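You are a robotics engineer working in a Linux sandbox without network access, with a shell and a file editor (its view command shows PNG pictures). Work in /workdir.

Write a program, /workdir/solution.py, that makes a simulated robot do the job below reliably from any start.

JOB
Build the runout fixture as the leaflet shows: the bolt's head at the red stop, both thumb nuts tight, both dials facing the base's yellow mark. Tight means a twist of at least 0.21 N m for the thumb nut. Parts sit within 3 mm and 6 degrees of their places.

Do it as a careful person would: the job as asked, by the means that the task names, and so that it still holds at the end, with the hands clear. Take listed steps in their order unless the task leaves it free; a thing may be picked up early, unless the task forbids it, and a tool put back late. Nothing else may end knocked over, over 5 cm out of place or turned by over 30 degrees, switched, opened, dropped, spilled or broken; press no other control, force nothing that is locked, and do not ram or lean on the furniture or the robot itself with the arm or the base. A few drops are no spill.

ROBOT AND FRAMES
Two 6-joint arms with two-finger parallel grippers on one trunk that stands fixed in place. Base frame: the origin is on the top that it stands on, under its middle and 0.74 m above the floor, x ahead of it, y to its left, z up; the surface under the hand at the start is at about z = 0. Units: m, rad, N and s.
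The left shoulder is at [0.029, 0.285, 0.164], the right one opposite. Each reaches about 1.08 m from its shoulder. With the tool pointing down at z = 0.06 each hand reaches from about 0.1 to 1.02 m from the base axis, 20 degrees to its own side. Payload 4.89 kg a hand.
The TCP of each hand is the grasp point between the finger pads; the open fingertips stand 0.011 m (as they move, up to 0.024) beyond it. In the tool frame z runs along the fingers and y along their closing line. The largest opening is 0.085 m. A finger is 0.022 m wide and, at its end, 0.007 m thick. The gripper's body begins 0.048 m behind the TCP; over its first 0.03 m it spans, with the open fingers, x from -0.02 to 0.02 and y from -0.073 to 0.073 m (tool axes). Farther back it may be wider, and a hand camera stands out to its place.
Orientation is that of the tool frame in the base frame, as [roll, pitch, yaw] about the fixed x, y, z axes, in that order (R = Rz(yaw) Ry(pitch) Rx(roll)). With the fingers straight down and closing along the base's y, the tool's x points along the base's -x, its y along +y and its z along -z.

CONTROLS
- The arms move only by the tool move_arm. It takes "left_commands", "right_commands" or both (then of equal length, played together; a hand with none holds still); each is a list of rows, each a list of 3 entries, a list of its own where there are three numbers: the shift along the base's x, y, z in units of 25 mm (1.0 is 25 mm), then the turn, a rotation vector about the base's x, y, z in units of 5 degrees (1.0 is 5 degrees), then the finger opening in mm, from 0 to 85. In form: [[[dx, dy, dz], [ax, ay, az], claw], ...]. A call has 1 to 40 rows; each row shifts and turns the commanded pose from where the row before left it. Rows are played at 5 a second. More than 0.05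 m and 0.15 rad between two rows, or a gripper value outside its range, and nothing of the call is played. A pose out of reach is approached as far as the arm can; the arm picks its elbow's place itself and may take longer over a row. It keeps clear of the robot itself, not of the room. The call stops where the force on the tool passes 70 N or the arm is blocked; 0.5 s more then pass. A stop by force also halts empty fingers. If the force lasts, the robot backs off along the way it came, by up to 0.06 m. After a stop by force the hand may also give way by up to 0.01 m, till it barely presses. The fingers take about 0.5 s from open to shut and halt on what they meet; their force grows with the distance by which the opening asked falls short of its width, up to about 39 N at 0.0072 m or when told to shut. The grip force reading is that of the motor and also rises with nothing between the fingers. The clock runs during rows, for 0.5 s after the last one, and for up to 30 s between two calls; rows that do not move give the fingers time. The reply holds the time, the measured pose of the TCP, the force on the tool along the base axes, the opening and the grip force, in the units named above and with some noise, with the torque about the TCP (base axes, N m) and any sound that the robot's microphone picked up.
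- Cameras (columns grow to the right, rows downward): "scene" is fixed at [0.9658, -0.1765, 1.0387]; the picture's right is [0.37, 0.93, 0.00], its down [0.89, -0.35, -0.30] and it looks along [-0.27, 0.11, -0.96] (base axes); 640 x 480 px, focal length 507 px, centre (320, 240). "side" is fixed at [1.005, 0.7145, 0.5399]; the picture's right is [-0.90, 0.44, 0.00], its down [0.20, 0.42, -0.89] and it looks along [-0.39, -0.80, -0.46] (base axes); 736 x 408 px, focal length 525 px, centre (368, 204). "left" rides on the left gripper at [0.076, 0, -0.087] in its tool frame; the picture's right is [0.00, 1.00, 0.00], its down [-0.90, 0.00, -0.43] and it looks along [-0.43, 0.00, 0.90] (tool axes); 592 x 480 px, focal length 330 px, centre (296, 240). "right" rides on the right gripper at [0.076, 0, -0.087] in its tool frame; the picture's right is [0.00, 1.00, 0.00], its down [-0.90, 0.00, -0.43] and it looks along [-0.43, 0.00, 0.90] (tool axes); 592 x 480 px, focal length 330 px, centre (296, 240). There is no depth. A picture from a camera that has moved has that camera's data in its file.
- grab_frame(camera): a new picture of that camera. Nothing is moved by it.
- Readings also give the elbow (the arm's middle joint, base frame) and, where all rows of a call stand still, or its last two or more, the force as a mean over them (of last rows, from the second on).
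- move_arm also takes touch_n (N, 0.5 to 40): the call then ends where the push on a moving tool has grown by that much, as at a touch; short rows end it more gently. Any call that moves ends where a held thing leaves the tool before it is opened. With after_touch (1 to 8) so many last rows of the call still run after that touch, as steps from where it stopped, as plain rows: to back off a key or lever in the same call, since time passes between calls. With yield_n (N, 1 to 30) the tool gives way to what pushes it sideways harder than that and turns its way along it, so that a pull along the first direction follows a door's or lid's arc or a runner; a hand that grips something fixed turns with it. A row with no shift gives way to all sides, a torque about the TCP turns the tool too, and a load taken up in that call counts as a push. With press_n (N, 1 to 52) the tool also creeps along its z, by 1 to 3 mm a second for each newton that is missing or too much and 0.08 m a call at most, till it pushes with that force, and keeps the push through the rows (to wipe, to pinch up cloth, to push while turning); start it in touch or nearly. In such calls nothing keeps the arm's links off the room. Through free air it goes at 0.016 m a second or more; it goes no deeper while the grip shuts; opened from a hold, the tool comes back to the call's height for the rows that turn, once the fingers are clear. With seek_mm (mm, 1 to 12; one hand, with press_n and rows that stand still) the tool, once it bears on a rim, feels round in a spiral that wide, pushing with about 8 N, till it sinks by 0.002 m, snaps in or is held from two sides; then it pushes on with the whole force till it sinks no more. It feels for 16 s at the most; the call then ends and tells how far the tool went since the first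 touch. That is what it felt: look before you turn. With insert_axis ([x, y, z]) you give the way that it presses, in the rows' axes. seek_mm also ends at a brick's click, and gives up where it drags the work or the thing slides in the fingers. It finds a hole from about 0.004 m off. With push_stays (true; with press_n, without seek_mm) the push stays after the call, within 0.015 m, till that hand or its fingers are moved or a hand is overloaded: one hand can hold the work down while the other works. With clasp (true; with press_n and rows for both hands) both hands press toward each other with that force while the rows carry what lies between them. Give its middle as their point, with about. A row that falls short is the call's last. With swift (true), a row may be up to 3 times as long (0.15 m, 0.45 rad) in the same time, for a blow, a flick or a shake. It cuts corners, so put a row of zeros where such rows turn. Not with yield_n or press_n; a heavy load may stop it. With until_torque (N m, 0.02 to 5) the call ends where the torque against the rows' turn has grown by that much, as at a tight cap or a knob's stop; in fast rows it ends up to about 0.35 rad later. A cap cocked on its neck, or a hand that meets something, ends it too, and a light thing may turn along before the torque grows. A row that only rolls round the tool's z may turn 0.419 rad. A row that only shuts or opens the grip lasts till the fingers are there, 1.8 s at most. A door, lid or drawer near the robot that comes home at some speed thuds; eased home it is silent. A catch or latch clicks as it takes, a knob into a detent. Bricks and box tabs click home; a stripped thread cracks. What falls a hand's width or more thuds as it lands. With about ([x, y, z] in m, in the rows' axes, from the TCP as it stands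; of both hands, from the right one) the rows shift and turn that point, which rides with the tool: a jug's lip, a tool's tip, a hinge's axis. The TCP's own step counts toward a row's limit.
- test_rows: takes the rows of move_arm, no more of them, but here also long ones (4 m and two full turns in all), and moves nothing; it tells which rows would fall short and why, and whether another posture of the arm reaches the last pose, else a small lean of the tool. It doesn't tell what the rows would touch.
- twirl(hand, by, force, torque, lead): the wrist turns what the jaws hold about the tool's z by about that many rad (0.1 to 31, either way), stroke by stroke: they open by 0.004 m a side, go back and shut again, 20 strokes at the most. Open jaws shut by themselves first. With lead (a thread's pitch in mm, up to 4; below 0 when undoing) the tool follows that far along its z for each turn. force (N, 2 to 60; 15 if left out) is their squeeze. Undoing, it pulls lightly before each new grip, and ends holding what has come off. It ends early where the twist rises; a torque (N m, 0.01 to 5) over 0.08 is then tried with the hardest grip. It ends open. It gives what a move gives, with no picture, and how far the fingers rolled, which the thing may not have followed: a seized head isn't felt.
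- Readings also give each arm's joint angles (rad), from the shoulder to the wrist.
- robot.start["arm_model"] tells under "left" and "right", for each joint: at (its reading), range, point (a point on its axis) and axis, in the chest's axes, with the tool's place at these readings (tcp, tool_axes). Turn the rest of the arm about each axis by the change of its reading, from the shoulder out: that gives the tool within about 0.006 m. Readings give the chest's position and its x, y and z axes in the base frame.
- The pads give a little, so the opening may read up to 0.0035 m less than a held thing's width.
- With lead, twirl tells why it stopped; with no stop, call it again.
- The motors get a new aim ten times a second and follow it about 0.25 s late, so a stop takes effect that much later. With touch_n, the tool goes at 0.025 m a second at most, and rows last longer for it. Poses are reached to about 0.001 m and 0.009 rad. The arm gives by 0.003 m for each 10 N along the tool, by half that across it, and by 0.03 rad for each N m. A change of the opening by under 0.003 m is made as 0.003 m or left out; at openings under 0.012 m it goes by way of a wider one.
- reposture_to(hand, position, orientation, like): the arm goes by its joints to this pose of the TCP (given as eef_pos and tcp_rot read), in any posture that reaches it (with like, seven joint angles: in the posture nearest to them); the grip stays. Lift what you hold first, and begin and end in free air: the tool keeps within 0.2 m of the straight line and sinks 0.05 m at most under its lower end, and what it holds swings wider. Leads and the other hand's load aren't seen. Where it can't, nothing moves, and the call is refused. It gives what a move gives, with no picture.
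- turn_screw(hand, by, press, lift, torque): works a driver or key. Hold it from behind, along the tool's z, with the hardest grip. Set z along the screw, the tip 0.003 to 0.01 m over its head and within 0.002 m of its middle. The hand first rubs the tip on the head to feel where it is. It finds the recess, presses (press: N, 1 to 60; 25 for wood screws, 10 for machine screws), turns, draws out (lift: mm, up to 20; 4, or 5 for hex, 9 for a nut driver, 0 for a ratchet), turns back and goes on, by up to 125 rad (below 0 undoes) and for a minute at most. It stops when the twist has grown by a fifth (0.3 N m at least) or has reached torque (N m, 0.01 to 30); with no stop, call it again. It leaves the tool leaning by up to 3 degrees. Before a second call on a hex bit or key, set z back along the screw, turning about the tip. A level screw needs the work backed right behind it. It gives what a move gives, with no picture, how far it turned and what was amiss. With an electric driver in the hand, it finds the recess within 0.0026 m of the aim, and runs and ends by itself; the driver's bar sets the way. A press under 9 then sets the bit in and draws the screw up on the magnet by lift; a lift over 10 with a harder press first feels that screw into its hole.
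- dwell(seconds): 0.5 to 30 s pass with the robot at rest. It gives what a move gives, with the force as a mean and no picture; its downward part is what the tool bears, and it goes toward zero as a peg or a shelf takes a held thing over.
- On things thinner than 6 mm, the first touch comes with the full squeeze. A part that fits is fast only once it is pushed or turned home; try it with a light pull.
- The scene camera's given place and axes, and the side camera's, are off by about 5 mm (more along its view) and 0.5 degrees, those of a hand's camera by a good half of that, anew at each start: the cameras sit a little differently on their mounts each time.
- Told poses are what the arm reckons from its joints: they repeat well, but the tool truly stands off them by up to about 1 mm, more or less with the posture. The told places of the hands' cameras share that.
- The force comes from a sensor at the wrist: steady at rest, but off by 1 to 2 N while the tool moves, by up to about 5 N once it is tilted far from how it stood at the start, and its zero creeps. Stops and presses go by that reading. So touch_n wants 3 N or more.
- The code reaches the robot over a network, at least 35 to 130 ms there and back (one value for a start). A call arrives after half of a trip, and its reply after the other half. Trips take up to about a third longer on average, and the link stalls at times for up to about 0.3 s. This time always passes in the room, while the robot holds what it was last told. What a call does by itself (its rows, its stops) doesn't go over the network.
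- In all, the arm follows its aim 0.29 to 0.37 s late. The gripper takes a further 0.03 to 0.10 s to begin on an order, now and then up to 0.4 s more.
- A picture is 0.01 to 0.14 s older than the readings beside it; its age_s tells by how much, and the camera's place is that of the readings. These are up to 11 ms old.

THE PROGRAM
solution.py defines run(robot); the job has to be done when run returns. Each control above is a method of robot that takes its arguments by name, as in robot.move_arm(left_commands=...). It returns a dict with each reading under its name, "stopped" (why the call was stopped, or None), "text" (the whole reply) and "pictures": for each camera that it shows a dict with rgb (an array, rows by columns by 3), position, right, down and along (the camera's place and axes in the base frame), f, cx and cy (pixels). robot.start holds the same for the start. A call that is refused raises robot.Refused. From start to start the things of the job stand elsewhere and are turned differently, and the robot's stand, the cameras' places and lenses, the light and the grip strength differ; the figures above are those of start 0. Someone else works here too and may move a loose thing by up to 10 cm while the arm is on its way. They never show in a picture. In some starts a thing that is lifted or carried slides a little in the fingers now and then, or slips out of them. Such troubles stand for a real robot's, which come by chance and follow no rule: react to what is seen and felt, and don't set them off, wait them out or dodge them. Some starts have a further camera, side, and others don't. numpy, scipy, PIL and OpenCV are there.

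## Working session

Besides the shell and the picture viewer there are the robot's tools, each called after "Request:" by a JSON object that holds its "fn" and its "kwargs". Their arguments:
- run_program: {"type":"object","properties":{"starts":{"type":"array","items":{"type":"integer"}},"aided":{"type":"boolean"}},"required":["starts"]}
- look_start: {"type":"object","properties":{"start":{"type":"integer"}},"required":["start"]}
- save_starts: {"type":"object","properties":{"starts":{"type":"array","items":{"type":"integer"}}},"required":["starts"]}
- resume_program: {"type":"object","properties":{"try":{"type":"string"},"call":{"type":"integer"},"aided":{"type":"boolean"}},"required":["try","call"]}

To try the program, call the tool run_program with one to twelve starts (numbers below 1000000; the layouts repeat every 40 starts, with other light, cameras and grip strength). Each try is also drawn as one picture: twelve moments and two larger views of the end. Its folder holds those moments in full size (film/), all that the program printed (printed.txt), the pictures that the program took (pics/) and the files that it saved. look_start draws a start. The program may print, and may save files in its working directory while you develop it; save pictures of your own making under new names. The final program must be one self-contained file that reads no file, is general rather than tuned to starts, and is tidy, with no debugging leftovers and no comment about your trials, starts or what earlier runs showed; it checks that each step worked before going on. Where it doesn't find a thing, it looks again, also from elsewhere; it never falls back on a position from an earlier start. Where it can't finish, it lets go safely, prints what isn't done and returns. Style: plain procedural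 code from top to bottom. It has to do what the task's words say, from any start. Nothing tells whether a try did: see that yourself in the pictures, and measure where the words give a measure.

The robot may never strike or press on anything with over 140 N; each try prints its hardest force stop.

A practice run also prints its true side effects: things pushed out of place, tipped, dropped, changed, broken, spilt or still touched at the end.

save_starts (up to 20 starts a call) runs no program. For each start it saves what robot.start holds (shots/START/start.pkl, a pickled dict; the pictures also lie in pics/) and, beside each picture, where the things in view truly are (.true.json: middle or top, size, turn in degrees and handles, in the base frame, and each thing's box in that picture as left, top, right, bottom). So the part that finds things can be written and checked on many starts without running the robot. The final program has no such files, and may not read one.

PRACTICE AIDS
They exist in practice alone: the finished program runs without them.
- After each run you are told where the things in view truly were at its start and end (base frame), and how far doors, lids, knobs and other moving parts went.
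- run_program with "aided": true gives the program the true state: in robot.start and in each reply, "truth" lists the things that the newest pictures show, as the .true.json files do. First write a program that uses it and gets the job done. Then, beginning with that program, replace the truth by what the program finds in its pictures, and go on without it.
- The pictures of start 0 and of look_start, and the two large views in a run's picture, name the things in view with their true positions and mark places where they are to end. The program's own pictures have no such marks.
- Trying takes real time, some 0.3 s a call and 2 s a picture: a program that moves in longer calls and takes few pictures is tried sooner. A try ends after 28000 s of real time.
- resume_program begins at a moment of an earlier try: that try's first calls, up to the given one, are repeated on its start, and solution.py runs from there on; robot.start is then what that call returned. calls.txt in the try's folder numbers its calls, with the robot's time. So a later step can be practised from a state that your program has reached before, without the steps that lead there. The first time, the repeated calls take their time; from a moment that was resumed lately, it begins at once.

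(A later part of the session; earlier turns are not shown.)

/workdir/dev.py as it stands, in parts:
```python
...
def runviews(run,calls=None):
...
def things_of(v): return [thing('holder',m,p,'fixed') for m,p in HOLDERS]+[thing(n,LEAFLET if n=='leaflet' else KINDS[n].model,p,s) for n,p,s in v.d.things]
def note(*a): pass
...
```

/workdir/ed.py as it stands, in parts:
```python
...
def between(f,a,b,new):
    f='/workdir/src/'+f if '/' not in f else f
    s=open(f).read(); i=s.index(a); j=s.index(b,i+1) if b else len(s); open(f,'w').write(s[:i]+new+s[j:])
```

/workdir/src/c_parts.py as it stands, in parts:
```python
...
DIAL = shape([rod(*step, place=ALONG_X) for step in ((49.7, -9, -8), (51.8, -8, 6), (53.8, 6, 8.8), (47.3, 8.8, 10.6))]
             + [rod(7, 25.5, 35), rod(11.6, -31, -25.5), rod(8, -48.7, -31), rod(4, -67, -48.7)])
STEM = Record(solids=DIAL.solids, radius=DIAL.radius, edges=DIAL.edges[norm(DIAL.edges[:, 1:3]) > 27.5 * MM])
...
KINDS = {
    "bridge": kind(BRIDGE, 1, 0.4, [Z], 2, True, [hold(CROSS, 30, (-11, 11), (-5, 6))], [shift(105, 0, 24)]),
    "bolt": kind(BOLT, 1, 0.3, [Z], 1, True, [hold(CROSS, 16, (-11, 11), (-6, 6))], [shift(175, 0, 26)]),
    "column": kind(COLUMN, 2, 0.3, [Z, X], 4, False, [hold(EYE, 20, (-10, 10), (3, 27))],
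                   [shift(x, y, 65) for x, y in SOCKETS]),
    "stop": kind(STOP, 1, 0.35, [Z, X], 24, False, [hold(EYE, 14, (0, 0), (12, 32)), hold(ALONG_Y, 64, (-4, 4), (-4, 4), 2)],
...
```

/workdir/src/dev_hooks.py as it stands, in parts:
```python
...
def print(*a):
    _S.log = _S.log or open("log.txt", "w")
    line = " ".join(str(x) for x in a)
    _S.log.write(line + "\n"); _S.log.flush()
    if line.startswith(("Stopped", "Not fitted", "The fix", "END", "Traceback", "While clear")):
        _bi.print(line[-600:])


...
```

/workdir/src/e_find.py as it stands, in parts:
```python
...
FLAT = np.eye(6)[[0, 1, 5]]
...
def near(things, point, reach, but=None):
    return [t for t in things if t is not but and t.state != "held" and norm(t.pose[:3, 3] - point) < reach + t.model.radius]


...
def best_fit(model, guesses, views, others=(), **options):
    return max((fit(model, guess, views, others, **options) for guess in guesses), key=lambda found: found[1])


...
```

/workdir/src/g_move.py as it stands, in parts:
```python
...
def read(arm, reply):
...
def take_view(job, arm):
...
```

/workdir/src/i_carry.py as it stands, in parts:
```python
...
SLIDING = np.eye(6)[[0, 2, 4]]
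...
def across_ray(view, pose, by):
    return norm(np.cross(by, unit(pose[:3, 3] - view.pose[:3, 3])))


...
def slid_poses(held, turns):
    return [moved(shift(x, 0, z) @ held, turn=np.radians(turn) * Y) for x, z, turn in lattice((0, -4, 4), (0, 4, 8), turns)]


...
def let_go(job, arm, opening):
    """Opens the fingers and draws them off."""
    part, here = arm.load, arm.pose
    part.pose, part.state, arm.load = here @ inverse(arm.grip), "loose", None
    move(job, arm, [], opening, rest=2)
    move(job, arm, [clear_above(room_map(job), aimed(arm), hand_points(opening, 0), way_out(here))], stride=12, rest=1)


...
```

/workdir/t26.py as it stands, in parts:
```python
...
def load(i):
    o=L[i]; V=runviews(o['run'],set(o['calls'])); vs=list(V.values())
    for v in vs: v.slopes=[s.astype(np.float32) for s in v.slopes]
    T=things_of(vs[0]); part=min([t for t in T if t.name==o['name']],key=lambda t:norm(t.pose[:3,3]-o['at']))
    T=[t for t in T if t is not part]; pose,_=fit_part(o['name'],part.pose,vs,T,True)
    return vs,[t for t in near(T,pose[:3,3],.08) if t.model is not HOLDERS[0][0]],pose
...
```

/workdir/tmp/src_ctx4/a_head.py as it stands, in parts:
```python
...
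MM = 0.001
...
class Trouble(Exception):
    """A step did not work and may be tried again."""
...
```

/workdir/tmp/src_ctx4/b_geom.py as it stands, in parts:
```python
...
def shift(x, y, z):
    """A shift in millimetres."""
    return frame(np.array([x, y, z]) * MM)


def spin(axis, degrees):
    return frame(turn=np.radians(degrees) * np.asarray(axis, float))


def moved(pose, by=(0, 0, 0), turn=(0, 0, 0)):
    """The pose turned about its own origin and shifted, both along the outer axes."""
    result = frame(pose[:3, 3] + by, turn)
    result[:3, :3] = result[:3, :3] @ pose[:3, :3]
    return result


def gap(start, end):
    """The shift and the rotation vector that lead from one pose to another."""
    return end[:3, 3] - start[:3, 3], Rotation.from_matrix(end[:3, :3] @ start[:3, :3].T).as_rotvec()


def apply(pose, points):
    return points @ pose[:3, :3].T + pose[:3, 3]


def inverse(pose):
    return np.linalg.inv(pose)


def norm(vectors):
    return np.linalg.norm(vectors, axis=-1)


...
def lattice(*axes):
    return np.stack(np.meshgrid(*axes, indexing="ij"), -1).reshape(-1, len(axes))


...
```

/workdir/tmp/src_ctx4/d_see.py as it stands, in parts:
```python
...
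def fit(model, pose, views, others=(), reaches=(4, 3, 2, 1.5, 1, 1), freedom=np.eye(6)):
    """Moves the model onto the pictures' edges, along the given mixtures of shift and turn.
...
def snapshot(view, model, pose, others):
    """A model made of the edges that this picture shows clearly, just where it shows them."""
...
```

```bash
cd /workdir; cat t32.py; cat tv.py; cat ed.py; cat show.sh; ls runs; nproc; free -g; for s in 2 6 7 8 12 14; do echo == $s; grep -E "plan dial|slide dial|Trying|lowered dial" runs/020_start$s/log.txt | cut -c1-170 | tail -32; done
```

```text
from dev import *
STEM=Record(solids=DIAL.solids,radius=DIAL.radius,edges=DIAL.edges[norm(DIAL.edges[:,1:3])>27.5*MM])
def inhand(view,held):
    by_rim=abs(held[1,0])<.5
    SL=np.eye(6)[[0,2,4] if by_rim else [0,2]]
    guesses=[moved(shift(x,0,z)@held,turn=np.radians(t)*Y) for x,z,t in lattice((-4,0,4),(0,4,8),(-10,0,10) if by_rim else (0,))]
    pose,s0=best_fit(DIAL,guesses,[view],freedom=SL)
    roll=np.r_[0,0,0,pose[:3,0]][None]
    fits=[(r,*fit(STEM,pose@spin(X,r),[view],(),(1.5,1),roll)) for r in range(-15,16)]
    r,p,s=max(fits,key=lambda f:f[2]-0.004*abs(f[0]))
    if s<.22: p=pose
    p,s2=fit(DIAL,p,[view],(),(1.5,1,1),np.vstack([SL,roll]))
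    return p,s0,s,s2,[round(f[2]*100) for f in fits[7:24]]
ims=[]
lo,hi=map(int,sys.argv[1].split(','))
for run in sys.argv[2:]:
    V=runviews(run,lambda d:d['load']=='dial' and lo<d['width']<hi and (d['call']<520 or hi<40)); last=None
    for c,v in V.items():
        if last is None or c-last>6: held=inverse(v.d.grip)
        last=c
        v.pose=v.d.mount; t=time.time(); p,s0,s,s2,sc=inhand(v,held)
        tip=lambda q:apply(q,np.array([0,0,-.067]))
        B=held; R=B[:3,:3]
        print(run[9:],c,'s %.2f %.2f %.2f'%(s0,s,s2),R.T@(p[:3,3]-B[:3,3])*1000,'tip',R.T@(tip(p)-tip(B))*1000,'rot',np.degrees(R.T@gap(B,p)[1]),' '.join(map(str,sc)))
        im=draw(v,[(DIAL,p)],1,v.rgb.copy()); im=cv2.resize(im[60:440,106:486],(300,300)); cv2.putText(im,f'{run[4:]} {c}',(3,14),0,.45,(255,255,0),1); ims.append(im)
ims=ims[:12]
ims+=[ims[0]*0]*(-len(ims)%6)
Image.fromarray(np.vstack([np.hstack(ims[i:i+6]) for i in range(0,len(ims),6)])).save('tmp/a.png')
"""tv.py run call,call,... [name] [r]: crops with model overlay around a part (or held load)"""
from dev import *
run=sys.argv[1]; calls=[]
for c in sys.argv[2].split(','):
    a=c.split('-'); calls+=range(int(a[0]),int(a[-1])+1)
V=runviews(run,set(calls)); ims=[]
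for c,v in V.items():
    T=[(t.model,t.pose) for t in things_of(v) if t.state in('loose','set')]
    if v.d.load: T.append((KINDS[v.d.load].model,v.pose@inverse(v.d.grip@v.d.mount)))
    im=draw(v,T if 'raw' not in sys.argv else [],1,v.rgb.copy()); cv2.putText(im,str(c),(5,20),0,.7,(255,255,0),2); ims.append(im[:430])
n=3 if len(ims)>4 else 2
while len(ims)%n: ims.append(ims[0]*0)
Image.fromarray(np.vstack([np.hstack(ims[i:i+n]) for i in range(0,len(ims),n)])).save('tmp/a.png'); print(list(V))
def sub(f,a,b,cnt=1):
    f='/workdir/src/'+f if '/' not in f else f
    s=open(f).read(); assert a in s,(f,a); open(f,'w').write(s.replace(a,b,cnt))
def between(f,a,b,new):
    f='/workdir/src/'+f if '/' not in f else f
    s=open(f).read(); i=s.index(a); j=s.index(b,i+1) if b else len(s); open(f,'w').write(s[:i]+new+s[j:])
#!/bin/bash
d=${1:-$(ls -dt runs/* | head -1)}
grep -v "n[0-9]* {} .*w[0-9.]*  *$" $(ls $d/log.txt $d/printed.txt 2>/dev/null | head -1) | sed 's/; the commanded pose.*got//; s/stopped in row \([0-9]*\) (\w* hand)/STOP\1/g; s/; the commanded pose is now the measured one//g; s/\w* joints allow[^]]*]//; s/the force on the tool changed by as much as was asked/touch/; s/it sank and bears again, or is held from two sides/sank/g; s/the \w* tool went since the first touch/went/; s/, .insert_axis.: \[0, 0, -1\]//' | tr -s ' ' | cut -c1-${2:-220}
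003_start1
004_start0
005_start0
006_start1
006_start3
007_start1
008_start40
008_start42
008_start44
008_start45
008_start46
008_start47
008_start48
008_start49
008_start51
008_start54
009_start49
010_start49
011_start49
012_start49
013_start49
014_start49
015_start49
016_start49
017_start49
018_start0
018_start4
019_start0
019_start14
019_start19
019_start2
019_start4
019_start8
020_start1
020_start10
020_start11
020_start12
020_start14
020_start2
020_start3
020_start5
020_start6
020_start7
020_start8
020_start9
021_start9
022_start1
022_start14
022_start21
022_start5
022_start9
2
               total        used        free      shared  buff/cache   available
Mem:               3           0           3           0           0           3
Swap:              0           0           0
== 2
plan dial left True -0.5 0.0 0.0 19 35 35 [-0. -1. 16.]
  #743 t1391 slide dial at[ 4.6 -1.2 11.3] d[ 4.8  0.  -5.5] r[ 0.   4.9 -0. ] s0.22
  #745 t1393 slide dial at[ 4.6 -1.2 11.2] d[-0.   0.  -0.1] r[ 0.   7.2 -0. ] s0.22
  #747 t1396 slide dial at[ 9.4 -1.2 12.1] d[4.9 0.  0.8] r[ -0. -12.  -0.] s0.22
  #749 t1399 slide dial at[ 9.4 -1.2 12.1] d[0. 0. 0.] r[0. 0. 0.] s0.23
  #750 t1401 lowered dial at[  1.5  23.4 200.3] d[ 0.3 -0.2 45.2] r[-0.   0.3 -0.3] s0.00
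  #752 t1404 lowered dial at[  4.9  23.8 200.5] d[ 0.2  0.2 45.4] r[-0.1 -0.1  0.2] s0.00
  #754 t1407 lowered dial at[  2.4  26.8 200.1] d[-0.5  0.2 45. ] r[-0.1 -0.2  0.2] s0.00
  #756 t1410 lowered dial at[ -0.9  26.1 200.1] d[-0.3 -0.5 45. ] r[-0.1 -0.1 -0.2] s0.00
  #758 t1413 lowered dial at[ -1.9  24.3 200.2] d[ 0.4  0.7 45.1] r[-0.   0.4  0.3] s0.00
  #760 t1416 lowered dial at[ -0.7  20.  200.2] d[-0.1 -0.6 45.1] r[ 0.4 -0.2 -0.2] s0.00
  #762 t1419 lowered dial at[  2.8  20.5 200. ] d[-0.1 -0.  44.9] r[-0.1  0.  -0.2] s0.00
  #764 t1422 lowered dial at[  8.2  23.7 200.1] d[-0.   0.1 45. ] r[-0.1 -0.   0.3] s0.00
  #766 t1425 lowered dial at[  7.3  28.  200.2] d[ 0.4  0.3 45.1] r[-0.1  0.  -0.3] s0.00
  #768 t1428 lowered dial at[  2.9  30.6 198.7] d[-0.5  0.3 43.6] r[-0.1 -0.   0.2] s0.00
  #770 t1431 lowered dial at[ -0.2  30.2 198.5] d[ 0.8 -0.1 43.4] r[-0.  -0.   0.2] s0.00
  #772 t1434 lowered dial at[ -5.2  27.7 199.8] d[-0.7 -0.  44.7] r[-0.  -0.  -0.3] s0.00
  #774 t1437 lowered dial at[ -5.9  23.5 200. ] d[-0.1 -0.1 44.9] r[-0.  -0.  -0.3] s0.00
  #776 t1440 lowered dial at[ -4.3  19.3 200.1] d[ 0.2 -0.2 45. ] r[-0.   0.1  0.2] s0.00
  #778 t1443 lowered dial at[ -1.   16.8 199.8] d[-0.  -0.1 44.7] r[-0.   0.1  0.2] s0.00
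  #780 t1446 lowered dial at[  3.3  17.2 199.8] d[-0.1  0.3 44.7] r[ 0.3 -0.  -0.1] s0.00
  #782 t1449 lowered dial at[  6.9  19.  200. ] d[ 0.  -0.5 44.9] r[-0.2  0.1 -0.2] s0.00
  #784 t1452 slide dial at[ 6.8 -1.2 13.4] d[-2.6  0.   1.3] r[-0.  -0.2  0. ] s0.23
Trying again: the dial does not go into its place.
Trying again: the dial is not where it was.
plan dial left True 3.5 38.0 54.0 54 70 70 [ 6. -0. 14.]
  #822 t1530 slide dial at[ 6.1 -0.  13.7] d[0. 0. 0.] r[0. 0. 0.] s0.51
  #823 t1534 lowered dial at[ -6.4 303.1  85.1] d[0.5 0.3 0.7] r[ 0.   0.2 -0.1] s0.00
plan dial left True 1.6 0.0 0.0 19 35 35 [-0. -1. 16.]
  #841 t1567 slide dial at[-2.4 -1.2 23.7] d[-3.1  0.   6.7] r[ 0.   0.2 -0. ] s0.21
  #843 t1569 slide dial at[-2.4 -1.2 23.7] d[0. 0. 0.] r[0. 0. 0.] s0.22
  #844 t1572 lowered dial at[  1.   36.  195.9] d[-0.2  0.5 29.2] r[0.2 0.  0.1] s0.00
== 6
plan dial left False 5.3 6.0 8.0 54 70 70 [-6. -0. 14.]
  #91 t170 slide dial at[-5.8 -0.  13.9] d[ 0.2  0.  -0.7] r[ 0.4 -1.  -2.6] s0.39
  #93 t172 slide dial at[-5.8 -0.  13.9] d[0. 0. 0.] r[0. 0. 0.] s0.39
  #94 t175 lowered dial at[131.5 321.   33.9] d[-0.6 -0.3  0.4] r[-0.2 -0.1  0.1] s0.00
plan dial left True 4.3 37.0 58.0 54 68 70 [ 3.  0. 17.]
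  #111 t206 slide dial at[ 2.9  0.  17.2] d[0. 0. 0.] r[0. 0. 0.] s0.41
  #112 t210 lowered dial at[ -3.8 235.5  88.7] d[-0.1 -0.8  0.6] r[-0.2  0.1  0.1] s0.00
plan dial left True 3.0 45.0 45.0 54 70 70 [-6. -0. 15.]
  #130 t243 slide dial at[-5.8  0.  14.9] d[-0.1  0.  -0.6] r[ 0.8 -8.6 -0.7] s0.37
  #132 t246 slide dial at[-5.  -0.  15.3] d[0.8 0.  0.4] r[-0.  8.  0.] s0.42
  #134 t249 slide dial at[-5.   0.  15.3] d[0. 0. 0.] r[0. 0. 0.] s0.42
  #135 t252 lowered dial at[-18.9 301.2 105.6] d[-0.3  0.  17.2] r[-0.2 -0.   0.2] s0.00
plan dial left True -0.6 0.0 0.0 19 35 35 [-0. -1. 16.]
  #526 t938 slide dial at[ 0.5 -1.2 16.3] d[0. 0. 0.] r[0. 0. 0.] s0.27
  #527 t942 lowered dial at[  0.8 -34.2 159.7] d[-0.4 -0.7  0.4] r[ 0.3 -0.2 -0.1] s0.00
plan dial left True -0.4 0.0 0.0 19 35 35 [ 0.  1. 16.]
  #545 t972 slide dial at[ 0.6  1.2 16.3] d[0. 0. 0.] r[0. 0. 0.] s0.27
  #546 t976 lowered dial at[  0.8  34.1 159.6] d[-0.4  0.5  0.3] r[ 0.1  0.1 -0. ] s0.00
== 7
plan dial left False 4.7 8.0 7.0 54 70 70 [ 0.  0. 14.]
  #91 t186 slide dial at[-0.2  0.  14.5] d[0.  0.  0.1] r[-0.2 -0.4  1.5] s0.36
  #93 t188 slide dial at[-0.2  0.  14.5] d[0. 0. 0.] r[0. 0. 0.] s0.36
  #94 t191 lowered dial at[174.4 128.4  33.3] d[ 0.1  0.5 -0.1] r[ 0.  -0.2  0.1] s0.00
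plan dial left True 3.3 38.0 54.0 54 70 70 [-6.  0. 15.]
  #111 t222 slide dial at[-5.3  0.  15.6] d[0. 0. 0.] r[0. 0. 0.] s0.43
  #112 t225 lowered dial at[-21.5 239.4 104.1] d[ 0.2  0.2 18. ] r[ 0.2  0.3 -0.1] s0.00
plan dial left False 6.1 0.0 0.0 54 70 70 [-9. -0. 21.]
  #133 t281 slide dial at[-9.5 -0.  21.6] d[0. 0. 0.] r[0. 0. 0.] s0.34
  #134 t283 lowered dial at[ 31.1 296.2  42.3] d[ 0.2 -0.2  0.1] r[ 0.3 -0.1 -0.1] s0.00
plan dial left True 3.4 30.0 60.0 54 68 70 [ 6. -0. 14.]
  #151 t318 slide dial at[ 5.7 -0.  15.2] d[0. 0. 0.] r[0. 0. 0.] s0.42
  #152 t322 lowered dial at[  0.2 315.3 100.8] d[-0.9  0.3 17.2] r[-0.  -0.1  0. ] s0.00
Trying again: the bolt has been moved.
plan dial left True -0.4 0.0 0.0 19 35 35 [-0. -1. 16.]
  #592 t1083 slide dial at[-3.4 -1.2 23.3] d[-3.2  0.   6.7] r[-0.  -0.4  0. ] s0.22
  #594 t1086 slide dial at[-3.4 -1.2 23.3] d[0. 0. 0.] r[0. 0. 0.] s0.23
  #595 t1089 lowered dial at[  0.3 -30.6 176.8] d[-0.9 -0.9 10.5] r[-0.3 -0.  -0. ] s0.00
plan dial left True -0.1 0.0 0.0 19 35 35 [ 0.  1. 16.]
  #619 t1134 slide dial at[-5.3  1.2 26. ] d[-5.1  0.   9.4] r[ 0.   0.2 -0. ] s0.23
  #621 t1137 slide dial at[-6.1  1.2 27.8] d[-0.9  0.   1.9] r[-0.  -0.4 -0. ] s0.25
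  #623 t1140 slide dial at[-6.1  1.2 27.8] d[0. 0. 0.] r[0. 0. 0.] s0.25
  #624 t1142 lowered dial at[  1.6  26.  195.7] d[ 0.4 -1.  24.9] r[ 0.2  0.1 -0.2] s0.00
== 8
plan dial right True 5.1 44.0 58.0 54 70 70 [-9. -0. 16.]
  #92 t169 slide dial at[-8.9 -0.  16.6] d[0. 0. 0.] r[0. 0. 0.] s0.42
  #93 t173 lowered dial at[ -8.9 298.9  84.6] d[-0.2  1.5  1.1] r[ 0.1 -0.1  0.1] s0.00
plan dial left True 2.8 45.0 45.0 54 70 70 [-6.  0. 12.]
  #112 t217 slide dial at[-7.3  0.  11.9] d[-1.   0.  -0.5] r[ 4.6 -4.3 -4.3] s0.37
  #114 t220 slide dial at[-7.3  0.  11.9] d[0. 0. 0.] r[0. 0. 0.] s0.39
  #115 t224 lowered dial at[-17.8 212.3  85.8] d[0.2 0.4 0.6] r[ 0.1 -0.1  0.2] s0.00
plan dial left True -0.5 0.0 0.0 19 35 35 [-0. -1. 16.]
  #532 t1004 slide dial at[-3.4 -1.2 23.6] d[-3.3  0.   7. ] r[ 0.   0.9 -0. ] s0.20
  #534 t1006 slide dial at[-3.4 -1.2 23.6] d[0. 0. 0.] r[0. 0. 0.] s0.19
Trying again: the dial lies askew in the fingers.
Trying again: the dial is not where it was.
plan dial left True 2.8 45.0 45.0 54 70 70 [ 3. -0. 15.]
  #572 t1088 slide dial at[ 1.9 -0.  16.4] d[-0.7  0.   1.5] r[-0.2  0.3 -0.2] s0.35
  #574 t1091 slide dial at[ 1.9 -0.  16.4] d[0. 0. 0.] r[0. 0. 0.] s0.34
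  #575 t1095 lowered dial at[ -8.3 236.   90.3] d[ 0.3 -0.3 -1. ] r[ 0.1  0.1 -0.2] s0.00
plan dial left True -0.4 0.0 0.0 19 35 35 [ 0.  1. 16.]
  #593 t1128 slide dial at[-3.9  1.2 25.1] d[-4.1  0.   8.4] r[0.  0.8 0. ] s0.26
  #595 t1130 slide dial at[-6.   1.2 29.7] d[-2.   0.   4.6] r[ 0.   0.2 -0. ] s0.25
  #597 t1133 slide dial at[-6.   1.2 29.7] d[0. 0. 0.] r[0. 0. 0.] s0.26
  #598 t1136 lowered dial at[  1.3 -39.1 195.7] d[ 0.1  0.4 23.2] r[-0.3  0.1  0. ] s0.00
plan dial left True -0.5 0.0 0.0 19 35 35 [ 0.  1. 16.]
  #623 t1193 slide dial at[-3.7  1.2 24.4] d[-4.   0.   7.8] r[0.  0.5 0. ] s0.25
  #625 t1195 slide dial at[-6.2  1.2 29.8] d[-2.5  0.   5.4] r[ 0.   3.9 -0. ] s0.23
  #627 t1198 slide dial at[-8.2  1.2 34. ] d[-2.   0.   4.2] r[-0.  -0.4 -0. ] s0.24
  #629 t1201 slide dial at[-8.2  1.2 34. ] d[0. 0. 0.] r[0. 0. 0.] s0.22
  #630 t1204 lowered dial at[  1.4  22.9 195.1] d[ 0.2  0.4 18.8] r[-0.1  0.1 -0.1] s0.00
Trying again: the dial is not where it was.
plan dial left True -0.6 1.0 0.0 19 35 35 [ 0.  1. 16.]
  #718 t1377 slide dial at[-5.5  1.2 27.9] d[-5.7  0.  11.1] r[ 0.   1.3 -0. ] s0.24
  #720 t1379 slide dial at[-5.5  1.2 27.9] d[0. 0. 0.] r[0. 0. 0.] s0.25
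  #721 t1382 lowered dial at[  1.2  26.8 195.8] d[-0.  -0.1 25. ] r[ 0.3 -0.2 -0.2] s0.00
== 12
plan dial left True 3.3 52.0 40.0 54 70 70 [-6.  0. 15.]
  #91 t169 slide dial at[-5.8  0.  15.7] d[0. 0. 0.] r[0. 0. 0.] s0.45
  #92 t174 lowered dial at[-16.7 210.6  89.5] d[ 0.7 -0.3 -0.1] r[-0.1 -0.1 -0.2] s0.00
plan dial left True 3.3 30.0 60.0 54 70 70 [ 6.  0. 15.]
  #110 t210 slide dial at[ 5.5  0.  15.7] d[0. 0. 0.] r[0. 0. 0.] s0.49
  #111 t213 lowered dial at[  0.3 314.6 100.9] d[-1.1 -0.4 16.8] r[-0.  -0.   0.1] s0.00
plan dial left True -0.5 0.0 0.0 19 35 35 [ 0.  1. 16.]
  #505 t924 slide dial at[-3.6  1.2 24.1] d[-3.8  0.   7.4] r[0.  6.3 0. ] s0.29
  #507 t927 slide dial at[-3.5  1.2 24. ] d[ 0.2  0.  -0.1] r[-0.  -6.5  0. ] s0.28
  #509 t930 slide dial at[-3.5  1.2 24. ] d[0. 0. 0.] r[0. 0. 0.] s0.28
  #510 t932 lowered dial at[  1.1 -36.1 195. ] d[-0.1  0.3 27.9] r[ 0.2 -0.1 -0. ] s0.00
plan dial left True -0.6 0.0 0.0 19 35 35 [ 0.  1. 16.]
  #535 t976 slide dial at[-2.9  1.2 23.5] d[-3.   0.   6.6] r[ 0.   0.1 -0. ] s0.28
  #537 t979 slide dial at[-2.9  1.2 23.5] d[0. 0. 0.] r[0. 0. 0.] s0.29
  #538 t982 lowered dial at[  1.4  30.6 177.4] d[ 0.2  0.5 10.9] r[-0.2 -0.   0.1] s0.00
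== 14
plan dial left True 2.4 25.0 52.0 54 70 70 [-0. -0. 10.]
  #91 t173 slide dial at[ 1.6 -0.  10.2] d[ 1.7  0.  -0.2] r[ 0.3 -2.  -0.3] s0.43
  #93 t177 slide dial at[ 0.4 -0.  11.5] d[-1.2  0.   1.3] r[-0.   1.6  0. ] s0.42
  #95 t180 slide dial at[ 0.4  0.  11.5] d[0. 0. 0.] r[0. 0. 0.] s0.42
  #96 t187 lowered dial at[-23.9 314.8  88.4] d[-0.   0.1  0.1] r[-0.2 -0.1 -0. ] s0.00
plan dial left True 2.8 45.0 45.0 54 70 70 [-6.  0. 12.]
  #114 t224 slide dial at[-6.8  0.  12.9] d[-0.   0.   0.5] r[-0.3 -1.6  0.3] s0.48
  #116 t228 slide dial at[-6.8 -0.  12.9] d[0. 0. 0.] r[0. 0. 0.] s0.49
  #117 t232 lowered dial at[-18.2 211.2  86. ] d[ 0.4 -0.5  0.3] r[0.2 0.1 0. ] s0.00
plan dial left True -0.5 0.0 0.0 19 35 35 [-0. -1. 16.]
  #568 t1055 slide dial at[-3.7 -1.2 25. ] d[-3.5  0.   7.9] r[ 0.   0.3 -0. ] s0.25
  #570 t1058 slide dial at[-3.7 -1.2 25. ] d[0. 0. 0.] r[0. 0. 0.] s0.26
  #571 t1061 lowered dial at[  1.4 -29.8 195.2] d[ 0.2 -0.7 27.2] r[ 0.2 -0.3 -0.1] s0.00
plan dial left True -0.6 0.0 0.0 19 35 35 [-0. -1. 16.]
  #595 t1102 slide dial at[-4.3 -1.2 25.4] d[-4.   0.   8.3] r[ 0.   7.1 -0. ] s0.25
  #597 t1105 slide dial at[-4.3 -1.2 25.4] d[0. 0. 0.] r[0. 0. 0.] s0.23
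  #598 t1109 lowered dial at[  1.6  40.  170.7] d[ 0.4 -0.4  3. ] r[ 0.2  0.1 -0.1] s0.00
```

```bash
cd /workdir; cat > t45.py <<'E'
from dev import *
for run in ['020_start2','020_start6','020_start7','020_start8','020_start12','020_start14']:
    D=pickle.load(open(f'runs/{run}/views.pkl','rb'))
    print(run,[d['call'] for d in D if d['load']=='dial' and d['width']<25])
E
python t45.py; python tv.py 020_start2 644-655,712-716 raw
```

```text
020_start2 [644, 647, 649, 651, 653, 655, 711, 715, 717, 740, 743, 745, 747, 749, 784, 838, 841, 843]
020_start6 [523, 526, 542, 545]
020_start7 [589, 592, 594, 616, 619, 621, 623]
020_start8 [529, 532, 534, 590, 593, 595, 597, 620, 623, 625, 627, 629, 715, 718, 720]
020_start12 [502, 505, 507, 509, 532, 535, 537]
020_start14 [565, 568, 570, 592, 595, 597]
[644, 647, 649, 651, 653, 655, 715]
```

View /workdir/tmp/a.png

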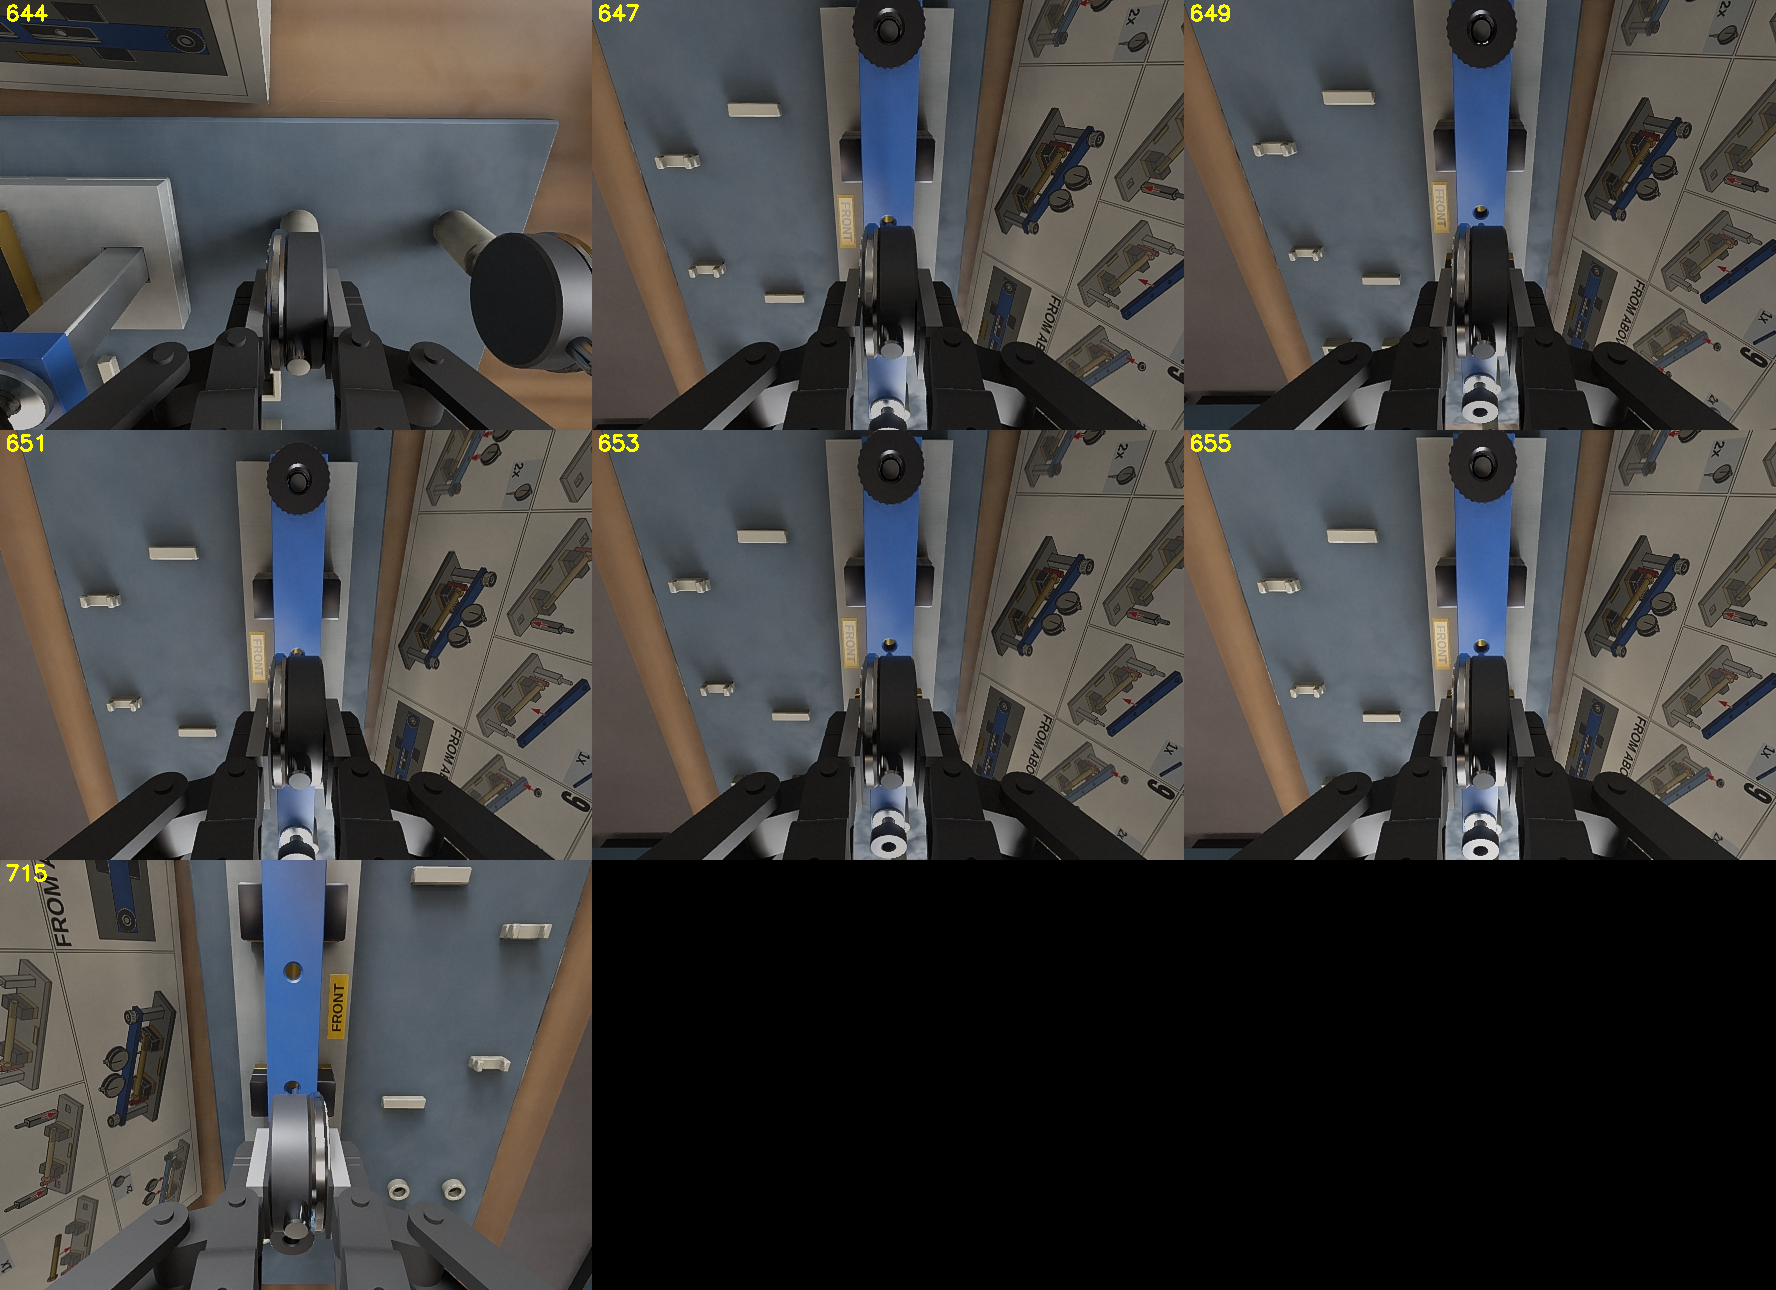

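```bash
cd /workdir; cat > t45.py <<'E'
from dev import *
def truth_dial(v):
    T=v.d.truth
    T=T['things'] if isinstance(T,dict) else T
    tool=v.pose@inverse(v.d.mount); out=[]
    for t in T or []:
        if 'dial' in t['name'] and 'centre' in t:
            p=apply(inverse(tool),apply(inverse(v.d.bench),np.array(t['centre'])))
            if norm(p)<.06: out.append((p*1000,t.get('tilt')))
    return out
for run in ['020_start2','020_start6','020_start7','020_start8','020_start12','020_start14','019_start0','019_start4','019_start19']:
    try: V=runviews(run,lambda d:d['load']=='dial' and d['width']<25)
    except Exception as e: print(run,e); continue
    last=None
    for c,v in V.items():
        tr=truth_dial(v)
        if last is None or c-last>6:
            held=inverse(v.d.grip); v0=v
            look=snapshot(v,DIAL,v.pose@inverse(v.d.grip@v.d.mount),[])
            n0=len(look.edges)
            look.edges=look.edges[abs(look.edges[:,3])>0.3]
            print(run,c,'grip',held[:3,3]*1000,n0,len(look.edges),tr); last=c; continue
        last=c; v.pose=v.d.mount
        s0=fit(look,held,[v],(),(1,),SLIDING[1:2])[1]
        p1,s1=best_fit(look,[shift(0,0,z)@held for z in range(0,13,2)],[v],freedom=SLIDING[1:2])
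        p2,s2=best_fit(look,[moved(shift(0,0,z)@held,turn=np.radians(t)*Y) for z in range(0,13,2) for t in(-8,-4,0,4,8)],[v],freedom=SLIDING[1:])
        print('   ',c,'s0 %.2f | z %.1f s%.2f | z %.1f r %.1f s%.2f'%(s0,gap(held,p1)[0][2]*1000,s1,gap(held,p2)[0][2]*1000,np.degrees(gap(held,p2)[1][1]),s2),tr)
E
python t45.py
```

```text
020_start2 644 grip [ 0.6  1.2 17. ] 109 24 [(array([ 0.6,  0.2, 32.5]), 1)]
    647 s0 0.06 | z 6.3 s0.36 | z 6.1 r -0.6 s0.36 [(array([ 0.7,  0.3, 38.4]), 0)]
    649 s0 0.13 | z 6.2 s0.35 | z 6.1 r -0.1 s0.36 [(array([ 0.4,  0.8, 39.1]), 4)]
    651 s0 0.06 | z 6.3 s0.35 | z 6.1 r -0.5 s0.37 [(array([ 0., -0., 39.]), 2)]
    653 s0 0.05 | z 6.3 s0.38 | z 6.1 r -0.5 s0.40 [(array([ 0.4,  0.1, 39.3]), 2)]
    655 s0 0.07 | z 6.2 s0.37 | z 6.0 r -0.6 s0.38 [(array([-0. ,  0.2, 38.4]), 2)]
020_start2 711 grip [-0.6 -1.2 16.1] 100 23 [(array([-0.6,  0.7, 31.6]), 0)]
    715 s0 0.43 | z -0.0 s0.43 | z 0.0 r 0.1 s0.43 [(array([ 0.1, -0.7, 31.8]), 0)]
    717 s0 0.41 | z -0.0 s0.41 | z 0.7 r 1.3 s0.43 [(array([-0.6,  0.2, 31.6]), 0)]
020_start2 740 grip [-0.2 -1.2 16.8] 106 24 []
    743 s0 0.06 | z 4.2 s0.34 | z 5.0 r 1.6 s0.38 []
    745 s0 0.07 | z 4.4 s0.36 | z 4.6 r 0.8 s0.38 []
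    747 s0 0.04 | z 4.4 s0.39 | z 4.6 r 0.5 s0.40 []
    749 s0 0.06 | z 4.2 s0.32 | z 4.9 r 1.5 s0.38 []
020_start2 784 grip [ 9.4 -1.2 12.1] 82 20 []
020_start2 838 grip [ 0.7 -1.2 17. ] 105 25 []
    841 s0 0.38 | z -0.1 s0.38 | z 0.3 r 0.7 s0.40 []
    843 s0 0.40 | z -0.0 s0.40 | z 0.4 r 0.7 s0.42 []
020_start6 523 grip [ 0.5 -1.2 16.3] 101 21 []
    526 s0 0.46 | z -0.1 s0.46 | z -0.1 r -0.0 s0.46 []
020_start6 542 grip [ 0.6  1.2 16.3] 81 21 [(array([ 0.4,  0.9, 32.1]), 1)]
    545 s0 0.36 | z -0.0 s0.37 | z -0.1 r -0.2 s0.37 [(array([ 0.1, -0.7, 32.1]), 1)]
020_start7 589 grip [-0.3 -1.2 16.6] 89 19 [(array([-0.2, -0.6, 32.2]), 1)]
    592 s0 0.42 | z -0.0 s0.42 | z -0.1 r -0.2 s0.43 [(array([ 0.6, -0.2, 32.1]), 1)]
    594 s0 0.40 | z -0.0 s0.41 | z -0.1 r -0.3 s0.41 [(array([ 0. , -0.4, 32.3]), 1)]
020_start7 616 grip [-0.2  1.2 16.6] 103 21 []
    619 s0 0.35 | z 0.0 s0.35 | z -0.0 r -0.1 s0.35 []
    621 s0 0.32 | z -0.0 s0.33 | z -0.1 r -0.1 s0.33 []
    623 s0 0.37 | z -0.0 s0.37 | z -0.1 r -0.1 s0.38 []
020_start8 529 grip [-0.1 -1.2 16.6] 101 19 []
    532 s0 0.32 | z -0.0 s0.32 | z -0.1 r -0.2 s0.32 []
    534 s0 0.32 | z -0.0 s0.32 | z -0.2 r -0.4 s0.32 []
020_start8 590 grip [ 0.2  1.2 16.6] 96 21 []
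    593 s0 0.45 | z 0.0 s0.46 | z 0.1 r 0.1 s0.45 []
    595 s0 0.41 | z 0.1 s0.42 | z 0.1 r 0.1 s0.42 []
    597 s0 0.41 | z 0.1 s0.42 | z 0.1 r 0.1 s0.42 []
020_start8 620 grip [ 0.3  1.2 16.5] 90 21 [(array([ 0.5,  0.5, 32.3]), 1)]
    623 s0 0.38 | z -0.2 s0.40 | z -0.2 r -0.2 s0.40 [(array([ 0.4,  0.2, 32.2]), 1)]
    625 s0 0.34 | z -0.1 s0.36 | z -0.2 r 0.5 s0.38 [(array([ 0.2,  0.3, 32.2]), 1)]
    627 s0 0.40 | z -0.1 s0.40 | z -0.1 r 0.2 s0.40 [(array([ 0.8,  0.6, 31.6]), 5)]
    629 s0 0.41 | z -0.0 s0.41 | z -0.1 r -0.1 s0.41 [(array([ 1. , -0.1, 32. ]), 4)]
020_start8 715 grip [ 0.2  1.2 16.8] 91 21 [(array([ 0.1,  0.5, 32.3]), 0)]
    718 s0 0.29 | z -0.4 s0.36 | z -0.4 r 0.1 s0.35 [(array([ 0.9, -0.1, 32.9]), 1)]
    720 s0 0.28 | z -0.2 s0.32 | z 0.7 r -7.8 s0.32 [(array([ 0.3,  0.3, 32.8]), 1)]
020_start12 502 grip [ 0.1  1.2 16.7] 120 26 [(array([ 0.9, -0.7, 33.5]), 0)]
    505 s0 0.43 | z -0.1 s0.44 | z -0.0 r 0.0 s0.43 [(array([ 0.1,  0.8, 34.2]), 0)]
    507 s0 0.38 | z -0.0 s0.37 | z -0.1 r -0.1 s0.39 [(array([-0.1,  0.4, 33.2]), 7)]
    509 s0 0.42 | z -0.1 s0.43 | z -0.1 r -0.1 s0.43 [(array([-0. ,  0.1, 33.3]), 0)]
020_start12 532 grip [ 0.1  1.2 17. ] 109 24 []
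    535 s0 0.46 | z -0.1 s0.49 | z -0.1 r -0.1 s0.49 []
    537 s0 0.43 | z -0.1 s0.42 | z -0.1 r -0.1 s0.43 []
020_start14 565 grip [-0.2 -1.2 17.1] 103 22 []
    568 s0 0.37 | z -0.1 s0.37 | z -0.1 r -0.2 s0.37 [(array([ 0.4,  0.4, 32.7]), 0)]
    570 s0 0.35 | z 0.0 s0.36 | z 0.0 r 0.0 s0.36 [(array([ 0.3,  0.1, 32.6]), 0)]
020_start14 592 grip [-0.2 -1.2 17.1] 99 23 [(array([-0.9,  0.2, 32.5]), 0)]
    595 s0 0.39 | z -0.0 s0.40 | z -0.1 r -0.0 s0.40 [(array([-0.1,  0.4, 32.4]), 0)]
    597 s0 0.39 | z -0.1 s0.39 | z -0.1 r -0.2 s0.40 [(array([ 0.2, -0.4, 32.6]), 7)]
019_start0 573 grip [-0.2 -0.  17.3] 121 24 [(array([ 0.8, -0.3, 32.4]), 0)]
    576 s0 0.38 | z -0.0 s0.38 | z 0.0 r 0.1 s0.38 [(array([-0.3,  0.4, 32.6]), 0)]
019_start0 591 grip [-0.5 -0.  16.2] 123 24 []
    594 s0 0.46 | z 0.0 s0.46 | z -0.0 r -0.1 s0.47 []
019_start4 507 grip [ 0.4 -0.  17. ] 107 22 [(array([-0.5, -0.7, 33.2]), 0)]
    510 s0 0.05 | z 4.6 s0.33 | z 5.0 r 0.7 s0.32 [(array([ 1.3,  1. , 39.4]), 1)]
    512 s0 0.05 | z 4.6 s0.35 | z 5.0 r 0.7 s0.34 [(array([ 1.3,  0.7, 39.1]), 1)]
019_start4 527 grip [-0.3 -0.  16.5] 114 25 []
    530 s0 0.45 | z 0.1 s0.45 | z -0.0 r -0.2 s0.45 []
019_start19 555 grip [ 0.5 -0.  16.2] 112 24 [(array([ 1.2, -0. , 31.4]), 1)]
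    558 s0 0.46 | z -0.0 s0.46 | z -0.1 r -0.2 s0.47 [(array([ 0.8,  0.7, 31.3]), 0)]
019_start19 573 grip [-0. -0. 17.] 114 22 []
    576 s0 0.43 | z -0.1 s0.44 | z 0.0 r 0.2 s0.44 []
```

```bash
cd /workdir; cat > tmp/e1.py <<'E'
from ed import *
between('i_carry.py','def slid_poses(','def let_go(','''def slid_poses(held, asides, turns):
    return [moved(shift(x, 0, z) @ held, turn=np.radians(turn) * Y) for x, z, turn in lattice(asides, (0, 4, 8), turns)]


def part_in_hand(view, held, look, edge_on):
    """Where a part is in the tool frame, judging by its look when it was gripped, and how well that fits.
    Of a dial seen edge on only the edges across it count, and it is taken to slide along the fingers alone."""
    asides, freedom = ((0,), SLIDING[1:]) if edge_on else ((0, -4, 4), SLIDING)
    if edge_on:
        look = Record(edges=look.edges[abs(look.edges[:, 3]) > 0.3], solids=[], radius=look.radius)
    best, score = held, fit(look, held, [view], (), (1,), freedom)[1]
    for turns, ways, surer in ((0,), freedom[:-1], 0.06), ((-16, -8, 0, 8, 16), freedom, 0.1):
        pose, rival = best_fit(look, slid_poses(held, asides, turns), [view], freedom=ways)
        if rival > score + surer:
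            best, score = pose, rival
    return best, score


def dial_in_hand(view, held):
    """The same for a dial held by its rim, which can also roll between the pads: only its stem and its cap show that."""
    pose, _ = best_fit(DIAL, slid_poses(held, (0, -4, 4), (0, -10, 10)), [view], freedom=SLIDING)
    rolling = np.r_[0, 0, 0, pose[:3, 0]][None]
    rolls = [(*fit(STEM, pose @ spin(X, roll), [view], (), (1.5, 1), rolling), abs(roll)) for roll in range(-15, 16)]
    rolled, score, _ = max(rolls, key=lambda found: found[1] - 0.004 * found[2])
    pose, score = fit(DIAL, rolled if score > 0.235 else pose, [view], (), (1.5, 1, 1), np.vstack([SLIDING, rolling]))
    return pose if norm(apply(pose, DIAL.corners) - apply(held, DIAL.corners)).max() > 1.5 * MM else held, score - 0.1


def has_slid(job, arm):
    """Looks at the part between the fingers and corrects the grip if it has slid along the pads or turned on them."""
    view, held, dial = take_view(job, arm), inverse(arm.grip), arm.load.name == "dial"
    view.pose = arm.mount
    pose, score = dial_in_hand(view, held) if dial and abs(held[1, 0]) < 0.5 else part_in_hand(view, held, arm.snapshot, dial)
    note("slide", arm.load.name, pose, held, score)  # dev
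    if score < 0.2:
        raise Trouble(f"the {arm.load.name} lies askew in the fingers")
    arm.grip = inverse(pose)
    return pose is not held


''')
E
PYTHONPATH=. python tmp/e1.py; cat > t46.py <<'E'
from dev import *
for run in ['020_start2','020_start6','020_start7','020_start8','020_start12','020_start14','019_start0','019_start4','019_start19']:
    V=runviews(run,lambda d:d['load']=='dial' and d['width']<25)
    last=None; out=[]
    for c,v in V.items():
        if last is None or c-last>6:
            held=h0=inverse(v.d.grip); look=snapshot(v,DIAL,v.pose@inverse(v.d.grip@v.d.mount),[]); last=c; out.append('|'); continue
        last=c; v.pose=v.d.mount
        p,s=part_in_hand(v,held,look,True)
        out.append('%d:%s%.1f/%.0f s%.2f'%(c,'*' if p is not held else '',gap(h0,p)[0][2]*1000,np.degrees(gap(h0,p)[1][1]),s)); held=p
    print(run,*out)
E
python t46.py; grep -h -B1 "has been moved" runs/019*/log.txt runs/020*/log.txt runs/018*/log.txt 2>/dev/null| grep glance; grep -h glance runs/020*/log.txt | awk '{print $4}' | sort | uniq -c
```

```text
020_start2 | 647:*6.3/0 s0.36 649:6.3/0 s0.35 651:6.3/0 s0.35 653:6.3/0 s0.37 655:6.3/0 s0.37 | 715:0.0/0 s0.43 717:0.0/0 s0.41 | 743:*4.2/0 s0.34 745:4.2/0 s0.34 747:4.2/0 s0.36 749:4.2/0 s0.32 | | 841:0.0/0 s0.38 843:0.0/0 s0.40
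020_start6 | 526:0.0/0 s0.46 | 545:0.0/0 s0.36
020_start7 | 592:0.0/0 s0.42 594:0.0/0 s0.40 | 619:0.0/0 s0.35 621:0.0/0 s0.32 623:0.0/0 s0.37
020_start8 | 532:0.0/0 s0.32 534:0.0/0 s0.32 | 593:0.0/0 s0.45 595:0.0/0 s0.41 597:0.0/0 s0.41 | 623:0.0/0 s0.38 625:0.0/0 s0.34 627:0.0/0 s0.40 629:0.0/0 s0.41 | 718:*-0.4/0 s0.36 720:-0.4/0 s0.31
020_start12 | 505:0.0/0 s0.43 507:0.0/0 s0.38 509:0.0/0 s0.42 | 535:0.0/0 s0.46 537:0.0/0 s0.43
020_start14 | 568:0.0/0 s0.37 570:0.0/0 s0.35 | 595:0.0/0 s0.39 597:0.0/0 s0.39
019_start0 | 576:0.0/0 s0.38 | 594:0.0/0 s0.46
019_start4 | 510:*4.6/0 s0.33 512:4.6/0 s0.34 | 530:0.0/0 s0.45
019_start19 | 558:0.0/0 s0.46 | 576:0.0/0 s0.43
  #375 t690 glance bolt at[175.7  -0.4  22.5] d[ 0.1  0.2 -3.5] r[-2.7  2.2 -0.1] s0.47
  #403 t727 glance bolt at[175.5   0.5  22. ] d[-0.2  0.3 -4. ] r[-3.3  2.6 -0.1] s0.48
     16 bolt
     14 bridge
     31 column
     62 dial
     59 dowel
     26 nut
     26 riser
     14 stop
     34 vee
     28 washer
```

```bash
cd /workdir; cat > t47.py <<'E'
from dev import *
import re,collections
R=collections.defaultdict(list); rng=np.random.default_rng(0)
for run in ['020_start5','020_start7','020_start8','020_start2','020_start14']:
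    G={int(m[0]):(m[1],np.array(m[2].split(),float)/1000) for m in re.findall(r'#(\d+) t\d+ glance (\w+) at\[([^\]]*)\]',open(f'runs/{run}/log.txt').read())}
    for c in G:
        V=runviews(run,{c})
        if not V: continue
        v=V[c]; T=things_of(v); name,at=G[c]
        part=min((t for t in T if t.name==name),key=lambda t:norm(t.pose[:3,3]-at))
        others=near([t for t in T if t is not part],part.pose[:3,3],.05)
        row=[]
        for fr in (np.eye(6),FLAT):
            def ok(p0):
                pose,score=fit(part.model,p0,[v],others,(3,2,1.5,1),fr)
                return score-KINDS[name].sure, across_ray(v,pose,gap(pose,p0)[0])*1000
            s,a=ok(part.pose); miss=[]
            for d in (4,8,30):
                th=rng.uniform(0,6.28); s2,a2=ok(moved(part.pose,np.array([np.cos(th),np.sin(th),0])*d/1000)); miss.append(s2>-.08 and a2<2)
            row+=[s,a,*miss]
        R[name].append(row)
        if row[1]>1.5 or row[6]>1.5 or row[5]<-.03: print(run,c,name,np.round(row,2).tolist())
for n,r in R.items():
    r=np.array(r,float); print(n,len(r),'free: smin %.2f amax %.1f miss'%(r[:,0].min(),r[:,1].max()),r[:,2:5].sum(0),'flat: smin %.2f amax %.1f miss'%(r[:,5].min(),r[:,6].max()),r[:,7:].sum(0))
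E
python t47.py
```

```text
020_start5 375 bolt [0.17, 2.0, 0.0, 0.0, 0.0, 0.12, 0.08, 0.0, 1.0, 0.0]
020_start7 389 stop [0.19, 2.53, 0.0, 0.0, 0.0, 0.17, 1.05, 0.0, 0.0, 0.0]
020_start7 403 bolt [0.18, 2.29, 1.0, 1.0, 0.0, 0.12, 0.3, 1.0, 0.0, 0.0]
020_start8 201 dowel [0.07, 1.34, 0.0, 0.0, 0.0, 0.04, 1.97, 1.0, 1.0, 0.0]
020_start2 146 dowel [0.19, 1.76, 0.0, 0.0, 1.0, 0.07, 1.14, 0.0, 0.0, 0.0]
020_start2 170 dowel [0.22, 1.83, 1.0, 1.0, 0.0, 0.14, 1.31, 1.0, 1.0, 0.0]
020_start2 453 column [0.29, 1.59, 1.0, 0.0, 0.0, 0.22, 0.35, 1.0, 0.0, 0.0]
020_start2 511 column [0.18, 1.66, 0.0, 0.0, 1.0, 0.08, 0.86, 1.0, 0.0, 0.0]
020_start14 149 dowel [0.13, 2.31, 0.0, 0.0, 0.0, 0.09, 0.99, 0.0, 0.0, 0.0]
020_start14 181 dowel [0.17, 1.7, 0.0, 0.0, 0.0, 0.14, 0.31, 1.0, 0.0, 0.0]
020_start14 207 dowel [0.11, 1.72, 0.0, 0.0, 0.0, 0.09, 0.79, 0.0, 0.0, 0.0]
020_start14 383 column [0.17, 1.68, 1.0, 0.0, 0.0, 0.16, 0.43, 0.0, 1.0, 0.0]
020_start14 406 column [0.2, 1.73, 1.0, 0.0, 0.0, 0.19, 0.28, 1.0, 0.0, 0.0]
dial 46 free: smin 0.05 amax 1.1 miss [33. 12.  2.] flat: smin 0.05 amax 1.1 miss [28.  7.  0.]
dowel 43 free: smin 0.05 amax 2.3 miss [14.  6.  3.] flat: smin 0.04 amax 2.0 miss [14.  7.  2.]
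riser 18 free: smin 0.12 amax 0.5 miss [6. 2. 0.] flat: smin 0.03 amax 0.6 miss [8. 1. 0.]
vee 26 free: smin 0.16 amax 0.8 miss [12.  9.  0.] flat: smin 0.06 amax 0.8 miss [10.  2.  2.]
stop 10 free: smin 0.15 amax 2.5 miss [1. 0. 0.] flat: smin 0.13 amax 1.1 miss [0. 0. 0.]
bolt 12 free: smin 0.17 amax 2.3 miss [7. 7. 4.] flat: smin 0.12 amax 0.9 miss [6. 5. 1.]
column 23 free: smin 0.15 amax 1.7 miss [11.  1.  3.] flat: smin 0.08 amax 0.9 miss [9. 4. 0.]
bridge 10 free: smin 0.21 amax 0.8 miss [4. 0. 2.] flat: smin 0.19 amax 0.7 miss [2. 0. 1.]
washer 20 free: smin 0.08 amax 0.8 miss [0. 0. 0.] flat: smin -0.01 amax 0.9 miss [0. 0. 0.]
nut 18 free: smin 0.07 amax 1.3 miss [3. 1. 0.] flat: smin 0.01 amax 1.2 miss [1. 0. 0.]
```

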